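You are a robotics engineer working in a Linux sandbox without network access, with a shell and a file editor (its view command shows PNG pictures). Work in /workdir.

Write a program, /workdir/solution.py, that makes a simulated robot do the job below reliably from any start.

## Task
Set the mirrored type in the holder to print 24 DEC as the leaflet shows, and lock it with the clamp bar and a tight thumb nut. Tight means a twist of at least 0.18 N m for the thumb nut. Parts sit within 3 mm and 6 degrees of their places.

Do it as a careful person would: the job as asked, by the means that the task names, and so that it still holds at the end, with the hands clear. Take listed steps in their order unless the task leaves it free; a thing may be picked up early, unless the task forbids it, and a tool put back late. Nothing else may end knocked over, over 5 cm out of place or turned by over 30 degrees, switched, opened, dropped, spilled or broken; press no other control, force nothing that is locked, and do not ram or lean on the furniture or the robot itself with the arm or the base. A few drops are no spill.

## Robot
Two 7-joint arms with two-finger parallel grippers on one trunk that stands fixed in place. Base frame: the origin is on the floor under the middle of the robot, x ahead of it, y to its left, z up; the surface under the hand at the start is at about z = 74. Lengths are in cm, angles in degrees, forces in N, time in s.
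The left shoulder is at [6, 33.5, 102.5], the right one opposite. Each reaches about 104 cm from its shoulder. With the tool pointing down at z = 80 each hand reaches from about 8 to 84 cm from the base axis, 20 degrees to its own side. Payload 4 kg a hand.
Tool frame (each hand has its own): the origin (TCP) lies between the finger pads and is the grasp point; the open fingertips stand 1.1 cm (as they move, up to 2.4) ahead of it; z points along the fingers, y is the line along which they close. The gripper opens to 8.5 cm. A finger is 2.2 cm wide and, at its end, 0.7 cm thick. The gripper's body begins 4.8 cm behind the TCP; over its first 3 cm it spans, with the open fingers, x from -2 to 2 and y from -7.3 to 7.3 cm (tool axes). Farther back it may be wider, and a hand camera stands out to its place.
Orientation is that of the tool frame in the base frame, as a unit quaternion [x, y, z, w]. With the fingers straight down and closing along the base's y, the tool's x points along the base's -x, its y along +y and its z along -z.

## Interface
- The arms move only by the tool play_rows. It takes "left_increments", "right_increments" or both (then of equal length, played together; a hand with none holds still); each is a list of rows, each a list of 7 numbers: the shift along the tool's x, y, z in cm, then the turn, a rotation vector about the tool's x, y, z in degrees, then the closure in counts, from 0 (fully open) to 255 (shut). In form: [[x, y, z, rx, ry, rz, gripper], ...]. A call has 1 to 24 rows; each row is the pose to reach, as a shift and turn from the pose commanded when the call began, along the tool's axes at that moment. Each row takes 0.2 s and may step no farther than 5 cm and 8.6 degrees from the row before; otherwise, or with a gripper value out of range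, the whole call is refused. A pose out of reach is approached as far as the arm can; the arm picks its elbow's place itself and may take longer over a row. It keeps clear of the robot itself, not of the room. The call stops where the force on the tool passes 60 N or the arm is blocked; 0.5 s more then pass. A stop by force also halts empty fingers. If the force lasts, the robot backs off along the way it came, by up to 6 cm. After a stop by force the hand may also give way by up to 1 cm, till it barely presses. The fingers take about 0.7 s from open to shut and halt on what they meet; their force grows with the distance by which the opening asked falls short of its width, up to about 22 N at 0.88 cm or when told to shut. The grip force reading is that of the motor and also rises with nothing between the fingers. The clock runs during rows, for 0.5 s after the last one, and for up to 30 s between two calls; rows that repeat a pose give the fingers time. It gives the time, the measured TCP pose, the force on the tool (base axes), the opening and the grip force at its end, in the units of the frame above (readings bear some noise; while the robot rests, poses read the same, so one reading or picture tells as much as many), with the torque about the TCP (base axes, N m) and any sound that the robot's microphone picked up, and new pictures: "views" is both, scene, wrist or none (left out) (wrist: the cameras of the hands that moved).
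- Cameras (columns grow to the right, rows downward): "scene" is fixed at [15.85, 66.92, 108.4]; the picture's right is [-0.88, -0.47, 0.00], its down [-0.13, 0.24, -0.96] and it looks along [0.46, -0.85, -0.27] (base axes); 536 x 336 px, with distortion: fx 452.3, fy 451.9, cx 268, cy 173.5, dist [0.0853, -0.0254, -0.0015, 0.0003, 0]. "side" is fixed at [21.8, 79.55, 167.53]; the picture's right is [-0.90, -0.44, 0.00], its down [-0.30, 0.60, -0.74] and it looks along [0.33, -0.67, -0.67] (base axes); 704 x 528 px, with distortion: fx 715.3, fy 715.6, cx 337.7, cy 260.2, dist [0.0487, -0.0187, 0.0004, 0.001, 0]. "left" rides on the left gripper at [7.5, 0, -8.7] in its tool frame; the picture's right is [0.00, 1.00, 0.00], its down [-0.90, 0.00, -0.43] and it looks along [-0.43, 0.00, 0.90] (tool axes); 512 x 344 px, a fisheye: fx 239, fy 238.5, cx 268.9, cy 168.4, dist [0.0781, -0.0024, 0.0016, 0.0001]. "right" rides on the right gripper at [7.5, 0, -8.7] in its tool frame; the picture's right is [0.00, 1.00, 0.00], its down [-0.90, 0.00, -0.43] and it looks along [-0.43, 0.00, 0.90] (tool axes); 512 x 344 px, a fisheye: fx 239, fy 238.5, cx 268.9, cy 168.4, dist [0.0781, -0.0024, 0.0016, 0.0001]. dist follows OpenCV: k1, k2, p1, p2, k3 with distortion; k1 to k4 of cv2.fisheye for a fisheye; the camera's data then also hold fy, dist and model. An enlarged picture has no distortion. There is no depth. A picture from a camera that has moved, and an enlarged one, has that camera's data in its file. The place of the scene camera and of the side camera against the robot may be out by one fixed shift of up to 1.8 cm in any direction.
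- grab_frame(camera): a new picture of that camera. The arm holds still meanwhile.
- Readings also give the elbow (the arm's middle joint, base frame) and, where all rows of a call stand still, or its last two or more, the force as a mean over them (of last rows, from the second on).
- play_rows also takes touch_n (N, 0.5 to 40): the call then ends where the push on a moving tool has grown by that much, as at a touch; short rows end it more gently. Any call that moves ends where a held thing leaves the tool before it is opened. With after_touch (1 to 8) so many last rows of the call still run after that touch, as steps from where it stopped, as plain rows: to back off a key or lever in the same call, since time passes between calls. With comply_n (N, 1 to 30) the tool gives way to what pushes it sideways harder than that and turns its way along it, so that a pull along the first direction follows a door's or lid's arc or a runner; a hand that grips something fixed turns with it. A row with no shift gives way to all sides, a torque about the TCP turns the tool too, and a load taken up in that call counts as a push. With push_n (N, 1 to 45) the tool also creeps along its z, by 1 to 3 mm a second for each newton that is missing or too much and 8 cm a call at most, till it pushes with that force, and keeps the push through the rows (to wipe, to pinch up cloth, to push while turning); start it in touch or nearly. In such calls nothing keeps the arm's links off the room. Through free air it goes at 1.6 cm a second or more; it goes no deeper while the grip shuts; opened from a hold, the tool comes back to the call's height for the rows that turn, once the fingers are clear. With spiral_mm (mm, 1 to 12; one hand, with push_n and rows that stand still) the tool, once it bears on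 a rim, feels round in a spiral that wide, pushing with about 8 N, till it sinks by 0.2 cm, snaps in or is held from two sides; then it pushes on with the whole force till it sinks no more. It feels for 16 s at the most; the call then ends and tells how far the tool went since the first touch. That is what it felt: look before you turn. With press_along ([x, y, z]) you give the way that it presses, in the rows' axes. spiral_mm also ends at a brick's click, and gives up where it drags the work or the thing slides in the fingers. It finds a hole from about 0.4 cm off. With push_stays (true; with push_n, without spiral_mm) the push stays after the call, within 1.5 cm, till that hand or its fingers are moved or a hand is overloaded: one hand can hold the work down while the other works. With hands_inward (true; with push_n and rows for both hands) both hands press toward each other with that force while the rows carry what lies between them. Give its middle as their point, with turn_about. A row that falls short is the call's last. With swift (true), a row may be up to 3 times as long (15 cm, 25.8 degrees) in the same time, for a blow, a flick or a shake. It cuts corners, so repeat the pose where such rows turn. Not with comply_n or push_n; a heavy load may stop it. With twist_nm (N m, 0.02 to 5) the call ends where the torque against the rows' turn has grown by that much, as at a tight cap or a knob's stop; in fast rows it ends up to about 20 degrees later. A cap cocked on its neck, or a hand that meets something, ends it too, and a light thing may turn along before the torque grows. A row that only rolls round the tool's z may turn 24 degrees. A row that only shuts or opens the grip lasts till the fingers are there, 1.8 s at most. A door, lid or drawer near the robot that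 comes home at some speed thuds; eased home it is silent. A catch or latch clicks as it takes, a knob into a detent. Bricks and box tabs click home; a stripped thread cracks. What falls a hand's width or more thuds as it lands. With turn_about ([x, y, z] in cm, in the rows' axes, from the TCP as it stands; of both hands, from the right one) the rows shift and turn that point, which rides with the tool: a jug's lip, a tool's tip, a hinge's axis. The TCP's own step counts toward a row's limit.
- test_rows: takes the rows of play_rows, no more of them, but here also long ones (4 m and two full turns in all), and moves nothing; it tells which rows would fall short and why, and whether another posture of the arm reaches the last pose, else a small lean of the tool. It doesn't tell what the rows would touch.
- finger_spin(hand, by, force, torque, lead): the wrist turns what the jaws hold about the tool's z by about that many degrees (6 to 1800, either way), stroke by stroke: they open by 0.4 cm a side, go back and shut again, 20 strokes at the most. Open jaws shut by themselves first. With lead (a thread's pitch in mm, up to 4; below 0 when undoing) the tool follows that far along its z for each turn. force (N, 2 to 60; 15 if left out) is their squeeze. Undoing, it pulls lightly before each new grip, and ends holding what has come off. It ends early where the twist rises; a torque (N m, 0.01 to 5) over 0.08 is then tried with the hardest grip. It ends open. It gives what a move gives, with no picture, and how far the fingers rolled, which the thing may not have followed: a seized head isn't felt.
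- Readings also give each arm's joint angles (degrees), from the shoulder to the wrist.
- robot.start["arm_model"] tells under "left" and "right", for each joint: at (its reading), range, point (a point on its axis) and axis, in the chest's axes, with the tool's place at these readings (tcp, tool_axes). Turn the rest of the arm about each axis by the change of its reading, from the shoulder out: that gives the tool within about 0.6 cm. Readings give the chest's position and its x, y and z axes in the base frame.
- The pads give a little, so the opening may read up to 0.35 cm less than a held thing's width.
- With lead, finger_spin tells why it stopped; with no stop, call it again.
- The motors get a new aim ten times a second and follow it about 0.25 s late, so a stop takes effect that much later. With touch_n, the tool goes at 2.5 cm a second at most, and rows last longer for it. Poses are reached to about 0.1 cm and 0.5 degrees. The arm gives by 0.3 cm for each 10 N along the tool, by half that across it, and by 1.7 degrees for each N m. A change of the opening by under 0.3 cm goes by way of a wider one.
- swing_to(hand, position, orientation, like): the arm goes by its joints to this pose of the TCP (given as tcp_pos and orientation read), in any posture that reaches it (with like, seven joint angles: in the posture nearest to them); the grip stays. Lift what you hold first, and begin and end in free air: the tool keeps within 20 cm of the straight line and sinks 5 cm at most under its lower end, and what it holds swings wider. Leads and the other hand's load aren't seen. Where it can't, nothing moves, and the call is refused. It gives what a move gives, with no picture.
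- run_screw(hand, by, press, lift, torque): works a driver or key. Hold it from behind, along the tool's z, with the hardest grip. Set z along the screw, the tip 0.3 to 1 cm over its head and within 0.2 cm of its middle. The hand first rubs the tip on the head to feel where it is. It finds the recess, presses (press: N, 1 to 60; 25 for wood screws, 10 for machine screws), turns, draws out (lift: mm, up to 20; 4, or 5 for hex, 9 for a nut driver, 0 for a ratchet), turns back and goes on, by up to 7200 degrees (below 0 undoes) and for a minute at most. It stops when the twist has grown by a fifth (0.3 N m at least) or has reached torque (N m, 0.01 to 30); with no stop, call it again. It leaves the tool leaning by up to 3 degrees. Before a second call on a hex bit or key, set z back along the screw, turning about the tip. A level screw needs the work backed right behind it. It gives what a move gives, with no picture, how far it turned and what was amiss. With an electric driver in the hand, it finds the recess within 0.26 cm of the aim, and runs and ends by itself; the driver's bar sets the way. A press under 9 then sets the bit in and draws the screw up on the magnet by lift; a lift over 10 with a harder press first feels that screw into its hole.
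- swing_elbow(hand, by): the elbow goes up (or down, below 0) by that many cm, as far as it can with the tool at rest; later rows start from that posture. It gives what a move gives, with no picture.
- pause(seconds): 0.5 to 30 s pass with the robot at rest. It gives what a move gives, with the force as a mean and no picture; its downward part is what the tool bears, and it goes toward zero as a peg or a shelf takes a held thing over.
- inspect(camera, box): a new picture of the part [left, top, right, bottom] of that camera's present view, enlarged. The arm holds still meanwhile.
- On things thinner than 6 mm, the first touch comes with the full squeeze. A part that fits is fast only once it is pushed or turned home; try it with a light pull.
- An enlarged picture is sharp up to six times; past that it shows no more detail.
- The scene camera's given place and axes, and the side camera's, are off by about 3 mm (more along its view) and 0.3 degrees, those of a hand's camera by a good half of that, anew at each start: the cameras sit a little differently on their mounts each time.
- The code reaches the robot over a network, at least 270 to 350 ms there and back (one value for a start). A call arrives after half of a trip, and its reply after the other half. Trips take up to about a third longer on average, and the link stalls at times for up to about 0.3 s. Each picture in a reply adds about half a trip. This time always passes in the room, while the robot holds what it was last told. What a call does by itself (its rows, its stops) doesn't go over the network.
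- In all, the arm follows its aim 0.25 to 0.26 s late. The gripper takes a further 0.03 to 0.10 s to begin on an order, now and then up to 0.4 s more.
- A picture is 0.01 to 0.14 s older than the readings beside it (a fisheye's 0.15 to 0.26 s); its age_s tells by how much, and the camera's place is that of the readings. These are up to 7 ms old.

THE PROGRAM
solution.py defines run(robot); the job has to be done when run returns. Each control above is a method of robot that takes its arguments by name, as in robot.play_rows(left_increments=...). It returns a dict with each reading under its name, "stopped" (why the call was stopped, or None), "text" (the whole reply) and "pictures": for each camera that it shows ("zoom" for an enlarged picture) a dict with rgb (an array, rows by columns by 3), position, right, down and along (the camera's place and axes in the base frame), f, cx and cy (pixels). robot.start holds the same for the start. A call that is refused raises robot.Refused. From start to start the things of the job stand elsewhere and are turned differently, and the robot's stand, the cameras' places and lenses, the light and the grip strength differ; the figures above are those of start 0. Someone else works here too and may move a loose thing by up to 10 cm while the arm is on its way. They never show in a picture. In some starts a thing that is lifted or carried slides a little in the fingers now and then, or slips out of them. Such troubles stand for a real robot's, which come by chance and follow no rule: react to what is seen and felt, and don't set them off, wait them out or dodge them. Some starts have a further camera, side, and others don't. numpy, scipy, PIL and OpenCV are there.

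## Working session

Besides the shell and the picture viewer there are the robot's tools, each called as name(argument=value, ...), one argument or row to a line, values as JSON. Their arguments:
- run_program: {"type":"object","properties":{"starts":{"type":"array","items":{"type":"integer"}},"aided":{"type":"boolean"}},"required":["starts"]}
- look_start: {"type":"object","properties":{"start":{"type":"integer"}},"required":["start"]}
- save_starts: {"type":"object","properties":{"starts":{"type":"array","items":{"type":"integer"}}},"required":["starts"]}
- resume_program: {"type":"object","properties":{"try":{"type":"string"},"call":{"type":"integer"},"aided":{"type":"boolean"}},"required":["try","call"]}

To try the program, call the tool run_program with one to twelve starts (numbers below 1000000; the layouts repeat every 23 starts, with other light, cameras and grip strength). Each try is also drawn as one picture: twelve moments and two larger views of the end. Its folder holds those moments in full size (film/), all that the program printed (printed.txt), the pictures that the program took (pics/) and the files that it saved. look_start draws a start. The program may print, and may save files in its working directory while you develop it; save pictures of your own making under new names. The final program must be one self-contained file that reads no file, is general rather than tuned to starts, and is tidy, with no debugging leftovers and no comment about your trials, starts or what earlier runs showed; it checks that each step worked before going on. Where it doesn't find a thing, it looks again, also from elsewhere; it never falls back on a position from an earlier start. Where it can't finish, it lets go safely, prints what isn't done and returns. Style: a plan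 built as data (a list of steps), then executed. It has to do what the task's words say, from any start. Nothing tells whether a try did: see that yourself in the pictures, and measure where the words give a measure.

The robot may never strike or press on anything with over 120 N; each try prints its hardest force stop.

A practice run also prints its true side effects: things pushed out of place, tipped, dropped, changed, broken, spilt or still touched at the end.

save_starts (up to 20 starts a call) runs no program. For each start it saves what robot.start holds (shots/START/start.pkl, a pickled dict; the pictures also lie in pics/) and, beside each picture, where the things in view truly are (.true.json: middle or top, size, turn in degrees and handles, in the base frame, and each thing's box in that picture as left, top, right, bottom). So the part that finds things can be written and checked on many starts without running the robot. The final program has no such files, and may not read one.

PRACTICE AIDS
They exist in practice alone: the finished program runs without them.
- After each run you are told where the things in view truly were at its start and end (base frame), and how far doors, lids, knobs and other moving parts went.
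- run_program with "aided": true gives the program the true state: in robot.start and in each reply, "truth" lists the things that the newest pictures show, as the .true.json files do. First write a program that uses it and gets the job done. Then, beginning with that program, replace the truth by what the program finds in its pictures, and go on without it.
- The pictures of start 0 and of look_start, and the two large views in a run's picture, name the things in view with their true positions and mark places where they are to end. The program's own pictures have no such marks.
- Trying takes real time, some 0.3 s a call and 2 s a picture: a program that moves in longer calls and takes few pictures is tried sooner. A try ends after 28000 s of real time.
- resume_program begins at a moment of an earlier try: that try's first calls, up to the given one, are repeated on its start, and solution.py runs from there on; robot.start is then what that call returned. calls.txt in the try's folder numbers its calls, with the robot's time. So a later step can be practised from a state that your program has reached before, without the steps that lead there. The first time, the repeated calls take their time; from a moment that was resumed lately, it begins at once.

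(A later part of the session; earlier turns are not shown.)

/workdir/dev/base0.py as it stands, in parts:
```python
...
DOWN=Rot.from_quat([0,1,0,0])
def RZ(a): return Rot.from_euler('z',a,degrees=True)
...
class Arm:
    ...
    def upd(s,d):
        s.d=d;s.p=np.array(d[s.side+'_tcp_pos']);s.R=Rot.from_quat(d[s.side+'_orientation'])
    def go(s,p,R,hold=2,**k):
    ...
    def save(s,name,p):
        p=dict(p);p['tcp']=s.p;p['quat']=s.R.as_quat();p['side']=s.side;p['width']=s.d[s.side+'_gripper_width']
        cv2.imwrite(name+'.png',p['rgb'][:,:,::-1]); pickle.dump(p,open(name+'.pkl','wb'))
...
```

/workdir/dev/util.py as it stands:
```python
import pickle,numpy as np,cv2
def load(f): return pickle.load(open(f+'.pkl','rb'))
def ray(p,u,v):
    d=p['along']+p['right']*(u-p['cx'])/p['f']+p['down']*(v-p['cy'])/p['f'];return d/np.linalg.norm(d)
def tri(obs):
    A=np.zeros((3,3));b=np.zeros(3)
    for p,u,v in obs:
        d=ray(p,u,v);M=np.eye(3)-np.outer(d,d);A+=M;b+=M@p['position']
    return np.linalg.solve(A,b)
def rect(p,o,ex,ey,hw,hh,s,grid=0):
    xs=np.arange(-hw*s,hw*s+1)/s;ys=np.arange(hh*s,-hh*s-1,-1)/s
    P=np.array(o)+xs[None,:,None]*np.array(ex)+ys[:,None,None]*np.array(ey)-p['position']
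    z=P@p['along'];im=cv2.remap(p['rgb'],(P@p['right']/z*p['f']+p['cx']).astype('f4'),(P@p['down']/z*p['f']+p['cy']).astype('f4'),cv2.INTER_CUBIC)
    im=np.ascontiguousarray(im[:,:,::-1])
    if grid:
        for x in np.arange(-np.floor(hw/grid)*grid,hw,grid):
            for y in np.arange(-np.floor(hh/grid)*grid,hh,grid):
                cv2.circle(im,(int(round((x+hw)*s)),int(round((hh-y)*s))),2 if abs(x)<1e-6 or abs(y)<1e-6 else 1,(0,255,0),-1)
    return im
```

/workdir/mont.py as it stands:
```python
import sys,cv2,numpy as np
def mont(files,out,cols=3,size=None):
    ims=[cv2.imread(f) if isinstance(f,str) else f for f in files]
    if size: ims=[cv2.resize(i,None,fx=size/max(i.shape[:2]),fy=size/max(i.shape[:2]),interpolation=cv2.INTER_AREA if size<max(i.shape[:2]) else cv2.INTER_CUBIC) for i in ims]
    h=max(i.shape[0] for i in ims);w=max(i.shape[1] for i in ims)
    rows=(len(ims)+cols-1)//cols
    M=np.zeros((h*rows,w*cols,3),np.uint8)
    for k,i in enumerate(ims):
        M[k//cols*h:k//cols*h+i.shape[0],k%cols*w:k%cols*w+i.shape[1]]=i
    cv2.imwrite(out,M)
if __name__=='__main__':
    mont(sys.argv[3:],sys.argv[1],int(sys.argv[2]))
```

View /workdir/tmp/a.png

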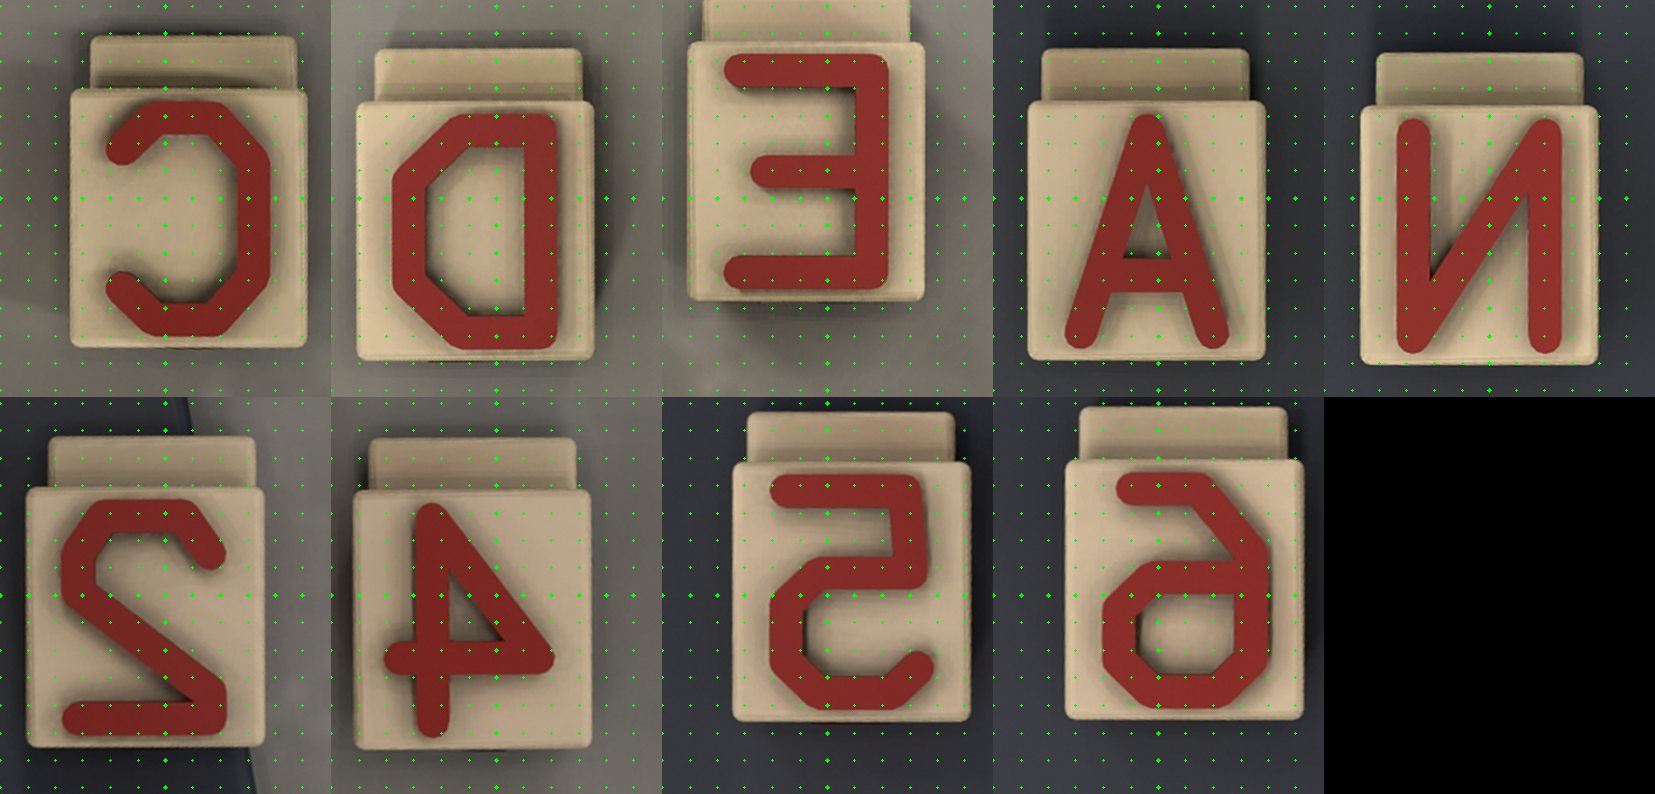

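```bash
cd /workdir; cat dev/base0.py - > solution.py <<'E'
def run(robot):
    L=Arm(robot,'left');Rr=Arm(robot,'right')
    c=robot.start['pictures']['scene']
    P=c['position']+45*c['along']+4*c['down']
    def shot(name,X,rad):
        v=X-c['position'];z=v@c['along'];u=c['cx']+c['f']*(v@c['right'])/z;w=c['cy']+c['f']*(v@c['down'])/z;h=c['f']*rad/z
        L.save(name,robot.inspect(camera='scene',box=[int(max(u-h*1.6,0)),int(max(w-h,0)),int(min(u+h*1.6,536)),int(min(w+h,336))])['pictures']['zoom'])
    z=c['down'];y=-c['right'];R=Rot.from_matrix(np.stack([np.cross(y,z),y,z],1))
    R=RZ(28)*DOWN
    P[2]=100
    L.go(P,R);L.go(P,R)
    shot('g_side',P+[0,0,7],12)
    L.go(P,RZ(118)*DOWN);L.go(P,RZ(118)*DOWN)
    for g in (0,60,120,150,170,190,255):
        L.g=g;L.go(P,RZ(118)*DOWN,hold=4);print(g,L.d['left_gripper_width'])
        if g in(0,120,170):shot(f'g_{g}',P+[0,0,5],9)
        if g==170:shot(f'gt_{g}',P+[0,0,0.5],4)
    L.go(P,RZ(28)*DOWN);shot('gt_side',P+[0,0,.5],4)
    print(robot.swing_elbow(hand='left',by=20)['text'])
    # accuracy
    R=RZ(90)*DOWN
    for X in ([45,5,85],[45,5,79],[58,5,85],[58,0,83]):
        L.go(X,R);L.go(X,R,hold=1);L.go(X,R,hold=0);L.go(X,R,hold=0)
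        d=robot.pause(seconds=1);print('pause',d['left_tcp_pos'],d['left_ft_force'])
    L.go([42,5,85],R)
    for g in (0,120,170,255):
        L.g=g;L.go([42,5,78],R,hold=4);L.go([42,5,78],R)
        rows=[[0,0,.2*i,0,0,0,g] for i in range(1,20)]
        d=robot.play_rows(left_increments=rows,touch_n=2);L.upd(d)
        print(g,d['left_gripper_width'],d['left_tcp_pos'],d['left_ft_force'],d['stopped'],d['t'])
        d=robot.pause(seconds=1);print('pause',d['left_tcp_pos'],d['left_ft_force'])
        L.go([42,5,78],R)
    print(d['text'])
E
```

```text
(no output)
```

run_program(
  starts=[0],
)

```text
start 0: the program ran to its end; ended at 98 s after 60 calls; force stops 0; side effects: none; picture: runs/006_start0/film.png
truly, at the start (base frame, cm): letter c block middle [68.1, 12.4, 75.5], turned -170.0 degrees; letter d block middle [47.1, 17.6, 75.5], turned -71.0 degrees; letter e block middle [50.8, 2.2, 75.5], turned 38.0 degrees; figure two block middle [61.5, -13.7, 76.1], turned 80.0 degrees; blank spacer middle [51.7, -11.6, 75.5], turned -132.0 degrees; figure four block middle [42.3, -14.7, 75.5], turned 86.0 degrees; clamp bar middle [74.0, -17.4, 74.5], turned 96.0 degrees; thumb nut middle [74.5, 5.9, 75.3], turned 170.0 degrees; letter a block middle [55.3, 21.5, 76.1], turned -88.0 degrees; figure five block middle [55.3, -16.5, 76.1], turned -87.0 degrees; letter n block middle [55.3, 33.5, 76.1], turned -87.0 degrees; figure six block middle [61.9, -25.5, 76.1], turned -85.0 degrees; leaflet middle [88.5, -2.2, 87.3], turned -90.0 degrees
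truly, at the end (base frame, cm): letter c block middle [68.1, 12.4, 75.5], turned -170.0 degrees; letter d block middle [47.1, 17.6, 75.5], turned -71.0 degrees; letter e block middle [50.8, 2.2, 75.5], turned 38.0 degrees; figure two block middle [61.5, -13.7, 76.1], turned 80.0 degrees; blank spacer middle [51.7, -11.6, 75.5], turned -132.0 degrees; figure four block middle [42.3, -14.7, 75.5], turned 86.0 degrees; clamp bar middle [74.0, -17.4, 74.5], turned 96.0 degrees; thumb nut middle [74.5, 5.9, 75.3], turned 170.0 degrees; letter a block middle [55.3, 21.5, 76.1], turned -88.0 degrees; figure five block middle [55.3, -16.5, 76.1], turned -87.0 degrees; letter n block middle [55.3, 33.5, 76.1], turned -87.0 degrees; figure six block middle [61.9, -25.5, 76.1], turned -85.0 degrees
 -0.5, 104.2, 0.9, 35.3, 51.2] 8.49
left err [-0.01  0.09  0.08] [-0.16  0.16  0.  ] None [36.7, 40.4, -1.0, 103.9, 0.7, 35.8, 52.0] 4.46
left err [ 0.1  -0.02 -0.04] [ 0.08 -0.24  0.  ] None [37.4, 40.5, -0.6, 103.9, 1.0, 35.5, 51.4] 4.46
120 4.51 [42.06, 4.97, 76.17] [1.3, 0.4, 0.1] stopped in row 11 (left hand): the force on the tool changed by as much as was asked; the commanded pose now lies on the row's line, as far along as the tool got 76.4
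pause [42.07, 4.98, 76.17] [-0.4, -0.4, -0.3]
left err [-0.05  0.    0.28] [-0.   -0.32 -0.08] None [37.3, 40.0, -0.9, 104.1, 1.3, 35.7, 51.1] 4.48
left err [ 0.   -0.09 -0.07] [-0.16  0.16 -0.16] None [36.7, 40.6, -1.3, 103.8, 1.0, 35.7, 51.5] 2.82
left err [ 0.02  0.05 -0.04] [0.16 0.32 0.32] None [36.8, 40.7, -1.1, 103.6, 1.0, 36.0, 51.2] 2.82
170 2.82 [42.16, 5.01, 76.38] [0.3, 0.1, 0.9] stopped in row 9 (left hand): the force on the tool changed by as much as was asked; the commanded pose now lies on the row's line, as far along as the tool got 85.5
pause [42.16, 5.01, 76.38] [0.2, -0.3, -0.3]
left err [ 0.02 -0.12  0.05] [-0.08 -0.24 -0.16] None [37.1, 40.4, -1.2, 104.0, 1.6, 35.4, 50.8] 2.82
left err [-0.06  0.06  0.02] [ 0.08  0.41 -0.16] None [36.6, 40.6, -1.5, 103.6, 1.4, 36.2, 51.3] 0.0
left err [ 0.01  0.07 -0.03] [-0.16 -0.32  0.32] None [37.0, 40.4, -1.1, 104.2, 1.5, 35.2, 50.6] 0.0
255 0.0 [41.9, 5.05, 76.38] [0.1, -0.5, -1.0] stopped in row 10 (left hand): the force on the tool changed by as much as was asked; the commanded pose now lies on the row's line, as far along as the tool got 94.9
pause [41.9, 5.05, 76.38] [0.2, -0.1, 0.5]
left err [0.08 0.12 0.03] [-0.   -0.16 -0.16] None [36.6, 40.4, -1.5, 104.1, 1.9, 35.4, 50.9] 0.0
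t: 96.7
left_tcp_pos: [41.9, 5.05, 76.38]
left_orientation: [0.709, -0.705, 0.003, -0.001]
left_ft_force: [0.2, -0.1, 0.5]
left_mean force: [0.17, 0.33, 0.27]
left_wrist_torque: [0.01, 0.0, 0.02]
left_gripper_width: 0.0
left_grip_force: 17.6
left_joint angles: [37.1, 42.2, -1.1, 104.8, 1.6, 32.8, 50.4]
left_elbow: [28.87, 16.31, 133.58]
right_tcp_pos: [48.25, -25.0, 106.12]
right_orientation: [0.001, 1.0, 0.0, 0.001]
right_ft_force: [-0.3, 0.2, 0.3]
right_mean force: [0.09, 0.09, 0.02]
right_wrist_torque: [-0.03, -0.02, 0.03]
right_gripper_width: 8.53
right_grip_force: 0.2
right_joint angles: [-29.0, 28.7, -64.2, 82.4, 25.7, 84.7, 145.3]
right_elbow: [22.39, -43.28, 139.67]
chest position: [0.01, 0.0, 102.47]
chest axes: [[1.0, 0.0, 0.0], [0.0, 1.0, 0.0], [0.0, 0.0, 1.0]]
```

```bash
cd /workdir; grep -v '^right_\|^chest' runs/006_start0/printed.txt | cut -c1-150 | head -75; python3 - <<'E'
import sys;sys.path.insert(0,'/workdir/dev')
from util import *
from mont import mont
from scipy.spatial.transform import Rotation as Rot
R='runs/006_start0/';ims=[]
for n,ax in [('g_side',0),('g_0',1),('g_120',1),('g_170',1)]:
    p=load(R+n);M=Rot.from_quat(p['quat']).as_matrix()
    im=rect(p,p['tcp']+[0,0,6],M[:,ax],-M[:,2],11 if ax==0 else 9,10,25,1);ims.append(np.clip((im/255.)**.6*290,0,255).astype('u1'))
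for n,ax in [('gt_side',0),('gt_170',1)]:
    p=load(R+n);M=Rot.from_quat(p['quat']).as_matrix()
    im=rect(p,p['tcp'],M[:,ax],-M[:,2],4.5,4,60,.5);ims.append(np.clip((im/255.)**.6*290,0,255).astype('u1'))
mont(ims,'tmp/a.png',3)
E
```

```text
left err [-0.22 -0.28  0.03] [-0.08 -0.14  0.02] None [-29.6, 3.7, -38.0, 112.6, 2.5, 64.3, 142.6] 8.54
left err [ 0.17  0.19 -0.08] [-0.08 -0.14 -0.09] None [-29.9, 4.3, -37.6, 112.3, 2.9, 64.2, 143.1] 8.54
left err [0.1  0.09 0.07] [0.3  0.49 0.15] None [-22.3, 4.1, -30.1, 111.9, 2.5, 65.1, 53.1] 8.54
left err [-0.1  -0.01 -0.03] [ 0.14 -0.22  0.15] None [-22.5, 3.3, -30.0, 112.8, 2.0, 64.1, 53.6] 8.54
left err [ 0.16  0.05 -0.03] [-0.14  0.22 -0.42] None [-22.6, 4.0, -30.0, 112.1, 2.0, 64.6, 54.2] 8.54
0 8.54
left err [-0.04 -0.05 -0.02] [-0.02 -0.26  0.15] None [-22.4, 3.4, -30.1, 112.7, 2.0, 64.1, 53.5] 6.51
60 6.51
left err [-0.08 -0.    0.  ] [-0.24  0.28 -0.01] None [-22.6, 3.6, -29.9, 112.4, 1.8, 64.6, 53.9] 4.53
120 4.53
left err [-0.01  0.04 -0.01] [-0.02 -0.26 -0.01] None [-22.5, 3.4, -30.0, 112.6, 2.0, 64.2, 53.7] 3.49
150 3.49
left err [-0.1  -0.01  0.1 ] [-0.02 -0.26 -0.01] None [-22.5, 3.2, -30.0, 112.6, 1.9, 64.4, 53.7] 2.83
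170 2.83
left err [ 0.01  0.03 -0.02] [ 0.24  0.39 -0.01] None [-22.2, 4.0, -30.1, 112.1, 2.4, 64.9, 53.1] 2.12
190 2.12
left err [ 0.07 -0.06  0.01] [-0.24  0.28 -0.01] None [-22.5, 3.8, -30.0, 112.2, 1.9, 64.6, 53.7] 0.0
255 0.0
left err [-0.03  0.02 -0.1 ] [-0.03 -0.36  0.24] None [-25.7, 3.6, -33.3, 112.8, 2.2, 63.9, 143.4] 0.0
t: 28.8
left_tcp_pos: [35.85, 29.71, 99.91]
left_orientation: [-0.244, 0.97, -0.001, 0.003]
left_ft_force: [-0.4, -1.2, 0.4]
left_wrist_torque: [-0.02, -0.02, -0.01]
left_gripper_width: 0.0
left_grip_force: 15.9
left_joint angles: [-25.7, 3.5, -33.3, 112.8, 2.2, 63.9, 143.3]
left_elbow: [7.83, 34.61, 144.62]
left hand out of reach, approached as far as the arm can: row 1
left err [-0.14  0.07 -0.03] [ 0.32 -0.16 -0.08] None [35.5, 35.4, -0.4, 96.1, 0.7, 48.6, 53.9] 0.0
left err [-0.01  0.03 -0.01] [ 0.    0.32 -0.16] None [34.9, 35.7, -0.7, 95.6, 0.3, 49.0, 54.5] 0.0
left err [ 0.07 -0.03  0.11] [-0.24 -0.41 -0.16] None [35.2, 35.2, -0.6, 96.2, 0.6, 48.2, 54.1] 0.0
left err [-0.03  0.   -0.05] [0.08 0.4  0.4 ] None [35.0, 35.7, -0.6, 95.6, 0.3, 49.0, 54.0] 0.0
pause [44.97, 5.0, 84.98] [-0.6, -0.2, -0.4]
left err [ 0.16 -0.08  0.1 ] [-0.   -0.16 -0.16] None [36.0, 41.4, 0.8, 98.3, -0.7, 40.3, 55.3] 0.0
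left err [-0.01  0.02 -0.06] [-0.   -0.16 -0.16] None [36.0, 41.4, 0.7, 98.8, -0.6, 39.8, 55.2] 0.0
left err [-0.01  0.02 -0.05] [-0.   -0.16 -0.16] None [36.0, 41.4, 0.7, 98.8, -0.6, 39.8, 55.2] 0.0
left err [ 0.    0.03 -0.05] [-0.24  0.4   0.4 ] None [35.5, 41.5, 0.5, 98.5, -1.1, 40.2, 55.3] 0.0
pause [45.0, 5.03, 78.95] [-0.5, -0.1, -0.6]
left err [ 0.25 -0.04 -0.15] [ 0.16 -0.    0.  ] None [28.2, 48.4, 0.0, 69.2, 0.3, 62.4, 61.7] 0.0
left err [-0.07 -0.03  0.08] [ 0.16 -0.    0.  ] None [28.3, 47.9, -0.1, 69.8, 0.3, 62.3, 61.5] 0.0
left err [-0.12  0.08  0.04] [ 0.16 -0.    0.  ] None [28.2, 47.9, -0.1, 70.1, 0.3, 62.2, 61.6] 0.0
left err [ 0.   -0.06 -0.07] [-0.16 -0.32  0.  ] None [28.1, 47.8, -0.3, 70.4, 0.1, 61.4, 61.7] 0.0
pause [57.97, 4.95, 84.93] [0.4, 1.0, -0.6]
left err [-0.06  0.04  0.03] [-0.08  0.41  0.16] None [32.0, 52.8, -0.3, 63.6, 0.0, 63.9, 57.7] 0.0
left err [0.01 0.01 0.05] [ 0.24 -0.08 -0.4 ] None [32.3, 52.7, -0.2, 63.8, 0.4, 63.6, 57.8] 0.0
left err [-0.11 -0.05  0.03] [ 0.16 -0.16  0.08] None [32.4, 52.6, -0.1, 63.9, 0.3, 63.5, 57.3] 0.0
left err [ 0.1  -0.02  0.07] [-0.49  0.16  0.16] None [31.7, 52.6, -0.6, 63.8, -0.1, 63.4, 57.9] 0.0
pause [58.1, 0.0, 83.04] [0.1, -0.3, -0.6]
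left err [-0.11  0.17  0.11] [ 0.41 -0.08  0.  ] None [38.1, 32.9, 0.3, 100.9, 0.3, 46.4, 52.0] 0.0
left err [ 0.24 -0.09 -0.02] [-0.24  0.24  0.  ] None [37.0, 40.7, -0.6, 103.3, 0.2, 36.0, 52.4] 8.53
left err [-0.04 -0.01  0.  ] [ 0.08 -0.24  0.  ] None [37.8, 40.4, -0.2, 104.1, 0.5, 35.4, 51.7] 8.53
0 8.53 [41.94, 4.99, 75.11] [0.4, 0.0, 0.7] stopped in row 16 (left hand): the force on the tool changed by as much as was asked; the commanded pose n
pause [41.93, 4.99, 75.11] [0.3, -0.7, 0.2]
left err [-0.17 -0.12  0.01] [-0.   -0.16  0.  ] None [37.7, 40.3, -0.5, 104.2, 0.9, 35.3, 51.2] 8.49
left err [-0.01  0.09  0.08] [-0.16  0.16  0.  ] None [36.7, 40.4, -1.0, 103.9, 0.7, 35.8, 52.0] 4.46
left err [ 0.1  -0.02 -0.04] [ 0.08 -0.24  0.  ] None [37.4, 40.5, -0.6, 103.9, 1.0, 35.5, 51.4] 4.46
120 4.51 [42.06, 4.97, 76.17] [1.3, 0.4, 0.1] stopped in row 11 (left hand): the force on the tool changed by as much as was asked; the commanded pose
pause [42.07, 4.98, 76.17] [-0.4, -0.4, -0.3]
left err [-0.05  0.    0.28] [-0.   -0.32 -0.08] None [37.3, 40.0, -0.9, 104.1, 1.3, 35.7, 51.1] 4.48
left err [ 0.   -0.09 -0.07] [-0.16  0.16 -0.16] None [36.7, 40.6, -1.3, 103.8, 1.0, 35.7, 51.5] 2.82
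left err [ 0.02  0.05 -0.04] [0.16 0.32 0.32] None [36.8, 40.7, -1.1, 103.6, 1.0, 36.0, 51.2] 2.82
170 2.82 [42.16, 5.01, 76.38] [0.3, 0.1, 0.9] stopped in row 9 (left hand): the force on the tool changed by as much as was asked; the commanded pose 
pause [42.16, 5.01, 76.38] [0.2, -0.3, -0.3]
left err [ 0.02 -0.12  0.05] [-0.08 -0.24 -0.16] None [37.1, 40.4, -1.2, 104.0, 1.6, 35.4, 50.8] 2.82
left err [-0.06  0.06  0.02] [ 0.08  0.41 -0.16] None [36.6, 40.6, -1.5, 103.6, 1.4, 36.2, 51.3] 0.0
left err [ 0.01  0.07 -0.03] [-0.16 -0.32  0.32] None [37.0, 40.4, -1.1, 104.2, 1.5, 35.2, 50.6] 0.0
255 0.0 [41.9, 5.05, 76.38] [0.1, -0.5, -1.0] stopped in row 10 (left hand): the force on the tool changed by as much as was asked; the commanded pose
pause [41.9, 5.05, 76.38] [0.2, -0.1, 0.5]
left err [0.08 0.12 0.03] [-0.   -0.16 -0.16] None [36.6, 40.4, -1.5, 104.1, 1.9, 35.4, 50.9] 0.0
t: 96.7
left_tcp_pos: [41.9, 5.05, 76.38]
left_orientation: [0.709, -0.705, 0.003, -0.001]
left_ft_force: [0.2, -0.1, 0.5]
left_mean force: [0.17, 0.33, 0.27]
```

View /workdir/tmp/a.png

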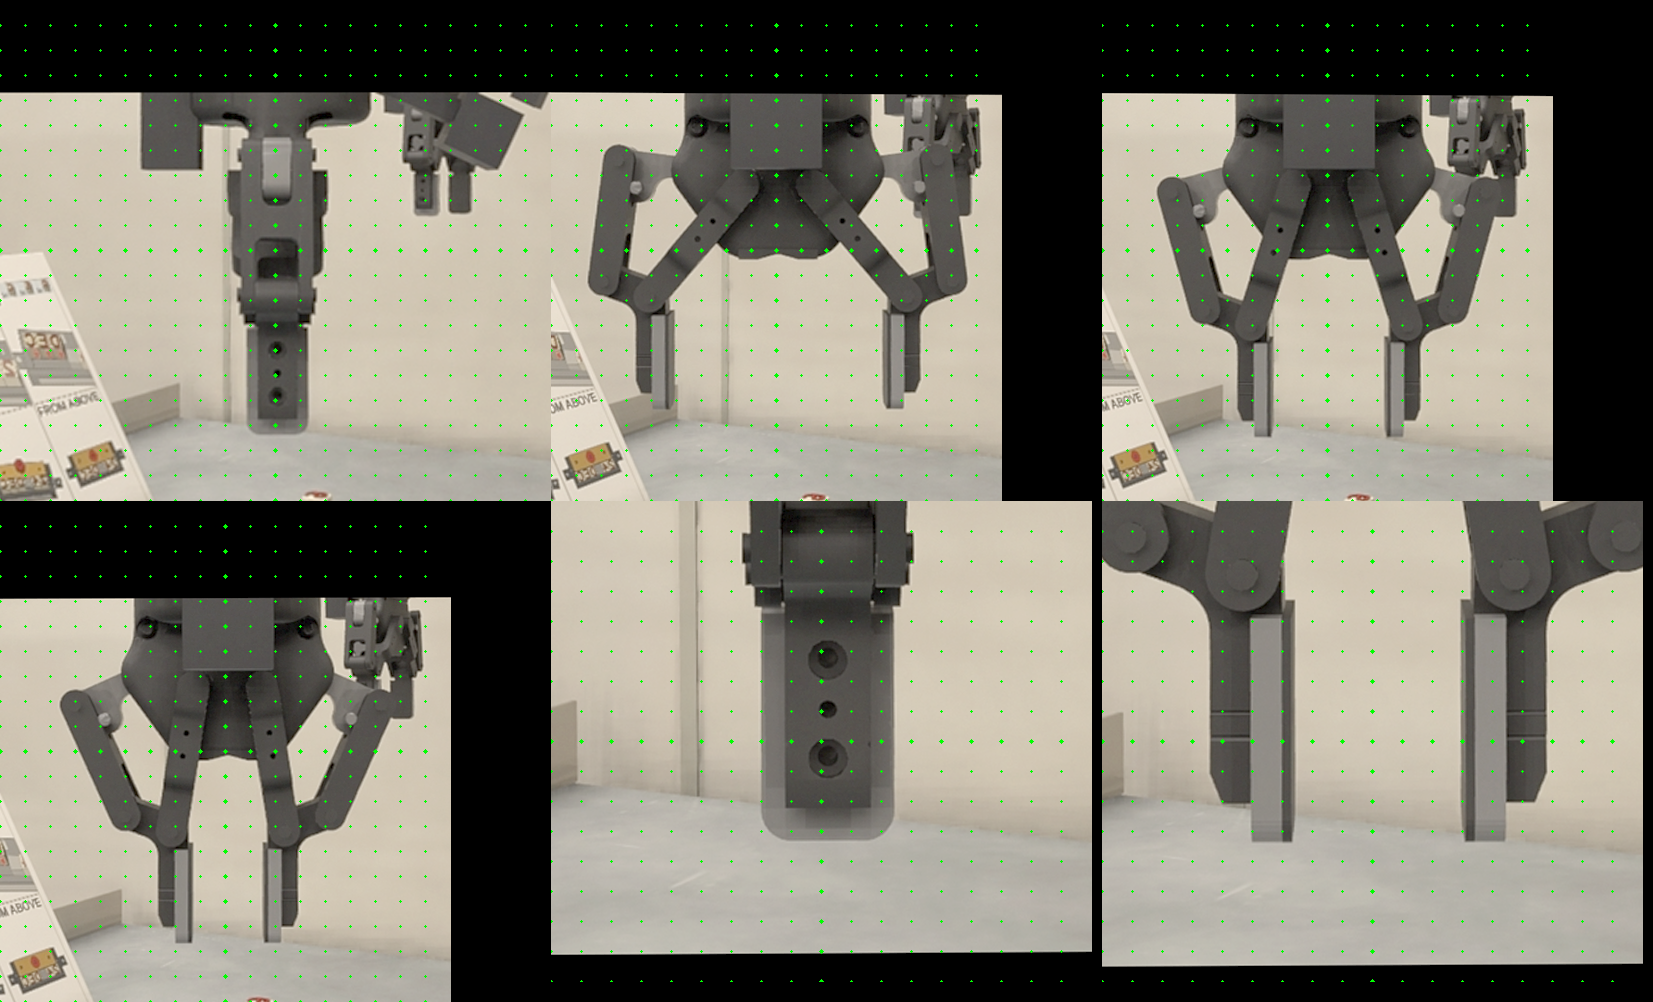

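```bash
cd /workdir; cat dev/base0.py - > solution.py <<'E'
def run(robot):
    L=Arm(robot,'left')
    cp=[L.p.copy(),L.R]
    def cmd(p,R,step=4,hold=1,tag='',**k):
        p=np.array(p,float);dp=cp[1].inv().apply(p-cp[0]);dr=(cp[1].inv()*R).as_rotvec(degrees=True)
        n=int(max(np.linalg.norm(dp)/step,np.linalg.norm(dr)/8))+1
        rows=[[*(dp*i/n),*(dr*i/n),170] for i in range(1,n+1)];rows+=[rows[-1]]*hold
        d=robot.play_rows(left_increments=rows,**k);L.upd(d);cp[0]=p;cp[1]=R
        print(tag,p.round(2),'err',np.round(L.p-p,2),np.round((L.R*R.inv()).as_rotvec(degrees=True),2),d['left_joint angles'])
    R=RZ(90)*DOWN
    cmd([48,10,95],R);L.upd(robot.swing_elbow(hand='left',by=10));print(L.p,L.d['left_joint angles'])
    cmd([48,10,90],R)
    for i in range(2):cmd([48,10,90],R,tag='same')
    for z in (88,86,85,84.5,84,83.8,83.6):cmd([48,10,z],R,tag='down')
    for i in range(1,7):cmd([48+.05*i,10,83.6],R,tag='x+')
    for i in range(5,-1,-1):cmd([48+.05*i,10,83.6],R,tag='x-')
    for i in range(1,6):cmd([48,10+.05*i,83.6],R,tag='y+')
    for i in range(4,-1,-1):cmd([48,10+.05*i,83.6],R,tag='y-')
    for k in range(3):
        cmd([48,10,86],R,tag='up');cmd([48,10,83],R,step=.3,tag='slow')
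    for k in range(3):
        cmd([48,10,86],R,tag='up');cmd([48,10,83],R,tag='fast')
    for k in range(2):
        cmd([48,10,86],R,tag='up');cmd([48,10,83],R,hold=8,tag='long hold')
E
```

```text
(no output)
```

run_program(
  starts=[0],
)

```text
start 0: the program ran to its end; ended at 72 s after 50 calls; force stops 0; side effects: none; picture: runs/007_start0/film.png
truly, at the start (base frame, cm): letter c block middle [68.1, 12.4, 75.5], turned -170.0 degrees; letter d block middle [47.1, 17.6, 75.5], turned -71.0 degrees; letter e block middle [50.8, 2.2, 75.5], turned 38.0 degrees; figure two block middle [61.5, -13.7, 76.1], turned 80.0 degrees; blank spacer middle [51.7, -11.6, 75.5], turned -132.0 degrees; figure four block middle [42.3, -14.7, 75.5], turned 86.0 degrees; clamp bar middle [74.0, -17.4, 74.5], turned 96.0 degrees; thumb nut middle [74.5, 5.9, 75.3], turned 170.0 degrees; letter a block middle [55.3, 21.5, 76.1], turned -88.0 degrees; figure five block middle [55.3, -16.5, 76.1], turned -87.0 degrees; letter n block middle [55.3, 33.5, 76.1], turned -87.0 degrees; figure six block middle [61.9, -25.5, 76.1], turned -85.0 degrees; leaflet middle [88.5, -2.2, 87.3], turned -90.0 degrees
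truly, at the end (base frame, cm): letter c block middle [68.1, 12.4, 75.5], turned -170.0 degrees; letter d block middle [47.1, 17.6, 75.5], turned -71.0 degrees; letter e block middle [50.8, 2.2, 75.5], turned 38.0 degrees; figure two block middle [61.5, -13.7, 76.1], turned 80.0 degrees; blank spacer middle [51.7, -11.6, 75.5], turned -132.0 degrees; figure four block middle [42.3, -14.7, 75.5], turned 86.0 degrees; clamp bar middle [74.0, -17.4, 74.5], turned 96.0 degrees; thumb nut middle [74.5, 5.9, 75.3], turned 170.0 degrees; letter a block middle [55.3, 21.5, 76.1], turned -88.0 degrees; letter n block middle [55.3, 33.5, 76.1], turned -87.0 degrees; figure five block middle [55.3, -16.5, 76.1], turned -87.0 degrees; figure six block middle [61.9, -25.5, 76.1], turned -85.0 degrees; leaflet middle [88.5, -2.2, 87.3], turned -90.0 degrees
 38.2, -17.3, 96.5, 14.5, 47.7, 49.2]
y+ [48.  10.2 83.6] err [-0.05  0.05  0.  ] [ 0.16  0.16 -0.08] [17.2, 38.2, -17.3, 96.5, 14.5, 47.7, 49.2]
y+ [48.   10.25 83.6 ] err [-0.05  0.    0.01] [ 0.16  0.16 -0.08] [17.2, 38.2, -17.3, 96.5, 14.5, 47.7, 49.2]
y- [48.  10.2 83.6] err [-0.05  0.05  0.01] [ 0.16  0.16 -0.08] [17.2, 38.2, -17.3, 96.5, 14.5, 47.7, 49.2]
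y- [48.   10.15 83.6 ] err [ 0.02 -0.01  0.01] [ 0.16  0.16 -0.08] [17.3, 38.3, -17.3, 96.3, 14.5, 47.8, 49.1]
y- [48.  10.1 83.6] err [-0.1  -0.01  0.1 ] [ 0.16  0.16 -0.08] [17.4, 38.1, -17.4, 96.4, 14.4, 47.9, 49.0]
y- [48.   10.05 83.6 ] err [-0.1   0.06 -0.03] [ 0.16  0.16 -0.08] [17.4, 38.2, -17.3, 96.5, 14.5, 47.8, 49.0]
y- [48.  10.  83.6] err [-0.02  0.03 -0.02] [ 0.16  0.16 -0.08] [17.5, 38.3, -17.3, 96.3, 14.5, 47.8, 48.9]
up [48. 10. 86.] err [-0.11  0.07  0.09] [ 0.24  0.08 -0.08] [16.9, 36.0, -18.1, 95.0, 13.6, 51.4, 49.7]
slow [48. 10. 83.] err [-0.06 -0.02  0.03] [ 0.16  0.16 -0.08] [17.6, 38.8, -17.3, 96.6, 14.8, 47.1, 48.7]
up [48. 10. 86.] err [-0.11 -0.09 -0.18] [ 0.24  0.08 -0.08] [17.1, 36.3, -18.2, 95.1, 13.8, 51.0, 49.4]
slow [48. 10. 83.] err [-0.06  0.04  0.03] [ 0.16  0.16 -0.08] [17.4, 38.8, -17.4, 96.6, 14.9, 47.1, 48.7]
up [48. 10. 86.] err [-0.12 -0.14  0.06] [ 0.24  0.08 -0.08] [17.0, 36.2, -18.3, 94.9, 13.8, 51.4, 49.3]
slow [48. 10. 83.] err [-0.02  0.04 -0.02] [ 0.16  0.16 -0.08] [17.4, 38.9, -17.4, 96.6, 15.0, 47.1, 48.6]
up [48. 10. 86.] err [ 0.09 -0.11  0.2 ] [ 0.08  0.08 -0.08] [16.8, 36.2, -18.5, 94.5, 13.9, 51.8, 49.5]
fast [48. 10. 83.] err [ 0.16 -0.34  0.23] [ 0.16  0.16 -0.08] [17.6, 39.0, -17.6, 95.7, 15.0, 47.8, 48.4]
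up [48. 10. 86.] err [ 0.13 -0.21  0.19] [ 0.08  0.08 -0.08] [16.8, 36.3, -18.6, 94.3, 13.9, 51.9, 49.3]
fast [48. 10. 83.] err [ 0.11 -0.04  0.14] [ 0.16  0.16 -0.08] [17.3, 39.0, -17.7, 96.1, 15.1, 47.5, 48.5]
up [48. 10. 86.] err [0.07 0.05 0.08] [ 0.08  0.08 -0.08] [16.5, 36.3, -18.7, 94.7, 14.1, 51.5, 49.4]
fast [48. 10. 83.] err [0.05 0.16 0.07] [ 0.16  0.16 -0.08] [17.0, 38.9, -17.8, 96.5, 15.2, 47.2, 48.5]
up [48. 10. 86.] err [-0.01  0.25  0.13] [ 0.08  0.08 -0.08] [16.2, 36.1, -18.8, 95.0, 14.1, 51.5, 49.5]
long hold [48. 10. 83.] err [0.03 0.28 0.22] [ 0.16  0.16 -0.08] [16.7, 38.7, -18.0, 96.6, 15.3, 47.3, 48.6]
up [48. 10. 86.] err [-0.12  0.22  0.21] [ 0.08  0.08 -0.08] [16.2, 35.9, -19.0, 95.1, 14.2, 51.5, 49.3]
long hold [48. 10. 83.] err [-0.12  0.04  0.04] [ 0.16  0.16 -0.08] [17.1, 38.9, -18.0, 96.7, 15.4, 47.1, 48.1]
```

```bash
cd /workdir; cut -c1-130 runs/007_start0/printed.txt | head -28
```

```text
 [48. 10. 95.] err [-0.06 -0.02  0.03] [0.16 0.16 0.  ] [16.0, 29.5, -19.7, 87.4, 10.6, 65.1, 52.2]
[47.95  9.99 95.04] [15.9, 29.5, -19.8, 87.4, 10.6, 65.1, 52.3]
 [48. 10. 90.] err [ 0.07 -0.08 -0.07] [ 0.16  0.16 -0.08] [16.5, 33.1, -18.9, 91.7, 12.2, 57.4, 50.9]
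same [48. 10. 90.] err [ 0.08 -0.07 -0.03] [ 0.16  0.16 -0.08] [16.4, 33.1, -18.9, 91.7, 12.2, 57.4, 51.0]
same [48. 10. 90.] err [ 0.08 -0.06 -0.04] [ 0.16  0.16 -0.08] [16.4, 33.1, -18.9, 91.7, 12.2, 57.4, 50.9]
down [48. 10. 88.] err [0.11 0.03 0.01] [ 0.16  0.16 -0.08] [16.6, 34.6, -18.5, 93.2, 12.8, 54.5, 50.5]
down [48. 10. 86.] err [ 0.04  0.06 -0.1 ] [ 0.16  0.16 -0.08] [17.0, 36.3, -18.0, 94.8, 13.6, 51.3, 49.8]
down [48. 10. 85.] err [ 0.01 -0.02 -0.12] [ 0.16  0.16 -0.08] [17.3, 37.2, -17.7, 95.4, 14.0, 49.8, 49.4]
down [48.  10.  84.5] err [-0.04  0.02 -0.14] [ 0.16  0.16 -0.08] [17.3, 37.6, -17.5, 95.8, 14.2, 49.0, 49.2]
down [48. 10. 84.] err [-0.13 -0.01 -0.06] [ 0.16  0.16 -0.08] [17.5, 37.9, -17.4, 96.2, 14.3, 48.3, 49.0]
down [48.  10.  83.8] err [-0.12 -0.04 -0.02] [ 0.16  0.16 -0.08] [17.5, 38.1, -17.4, 96.3, 14.4, 48.1, 48.9]
down [48.  10.  83.6] err [-0.03  0.01 -0.03] [ 0.16  0.16 -0.08] [17.5, 38.3, -17.3, 96.3, 14.5, 47.9, 49.0]
x+ [48.05 10.   83.6 ] err [-0.08  0.01 -0.02] [ 0.16  0.16 -0.08] [17.5, 38.3, -17.3, 96.3, 14.5, 47.9, 49.0]
x+ [48.1 10.  83.6] err [-0.04  0.07 -0.02] [ 0.16  0.16 -0.08] [17.4, 38.4, -17.3, 96.1, 14.5, 47.9, 49.1]
x+ [48.15 10.   83.6 ] err [-0.1   0.06 -0.02] [ 0.16  0.16 -0.08] [17.4, 38.4, -17.3, 96.2, 14.5, 47.9, 49.1]
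x+ [48.2 10.  83.6] err [-0.15  0.06 -0.02] [ 0.16  0.16 -0.08] [17.4, 38.4, -17.3, 96.2, 14.5, 47.9, 49.1]
x+ [48.25 10.   83.6 ] err [-0.06  0.01  0.  ] [ 0.16  0.16 -0.08] [17.4, 38.5, -17.3, 95.9, 14.5, 48.1, 49.2]
x+ [48.3 10.  83.6] err [-0.03  0.07  0.01] [ 0.16  0.16 -0.08] [17.3, 38.6, -17.3, 95.7, 14.5, 48.1, 49.3]
x- [48.25 10.   83.6 ] err [-0.05  0.02 -0.02] [ 0.16  0.16 -0.08] [17.4, 38.5, -17.3, 95.9, 14.5, 48.1, 49.1]
x- [48.2 10.  83.6] err [ 0.    0.02 -0.02] [ 0.16  0.16 -0.08] [17.4, 38.5, -17.3, 95.9, 14.5, 48.1, 49.1]
x- [48.15 10.   83.6 ] err [ 0.05  0.02 -0.02] [ 0.16  0.16 -0.08] [17.4, 38.5, -17.3, 95.9, 14.5, 48.1, 49.1]
x- [48.1 10.  83.6] err [-0.04  0.04  0.  ] [ 0.16  0.16 -0.08] [17.4, 38.4, -17.3, 96.2, 14.5, 47.9, 49.1]
x- [48.05 10.   83.6 ] err [0.01 0.04 0.  ] [ 0.16  0.16 -0.08] [17.4, 38.4, -17.3, 96.2, 14.5, 47.9, 49.1]
x- [48.  10.  83.6] err [-0.03  0.   -0.01] [ 0.16  0.16 -0.08] [17.5, 38.3, -17.3, 96.3, 14.5, 47.8, 49.0]
y+ [48.   10.05 83.6 ] err [-0.07  0.06 -0.02] [ 0.16  0.16 -0.08] [17.4, 38.2, -17.3, 96.5, 14.5, 47.8, 49.0]
y+ [48.  10.1 83.6] err [-0.08 -0.03 -0.1 ] [ 0.16  0.16 -0.08] [17.4, 38.3, -17.3, 96.5, 14.5, 47.6, 49.0]
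y+ [48.   10.15 83.6 ] err [-0.05  0.1   0.01] [ 0.16  0.16 -0.08] [17.2, 38.2, -17.3, 96.5, 14.5, 47.7, 49.2]
y+ [48.  10.2 83.6] err [-0.05  0.05  0.  ] [ 0.16  0.16 -0.08] [17.2, 38.2, -17.3, 96.5, 14.5, 47.7, 49.2]
```

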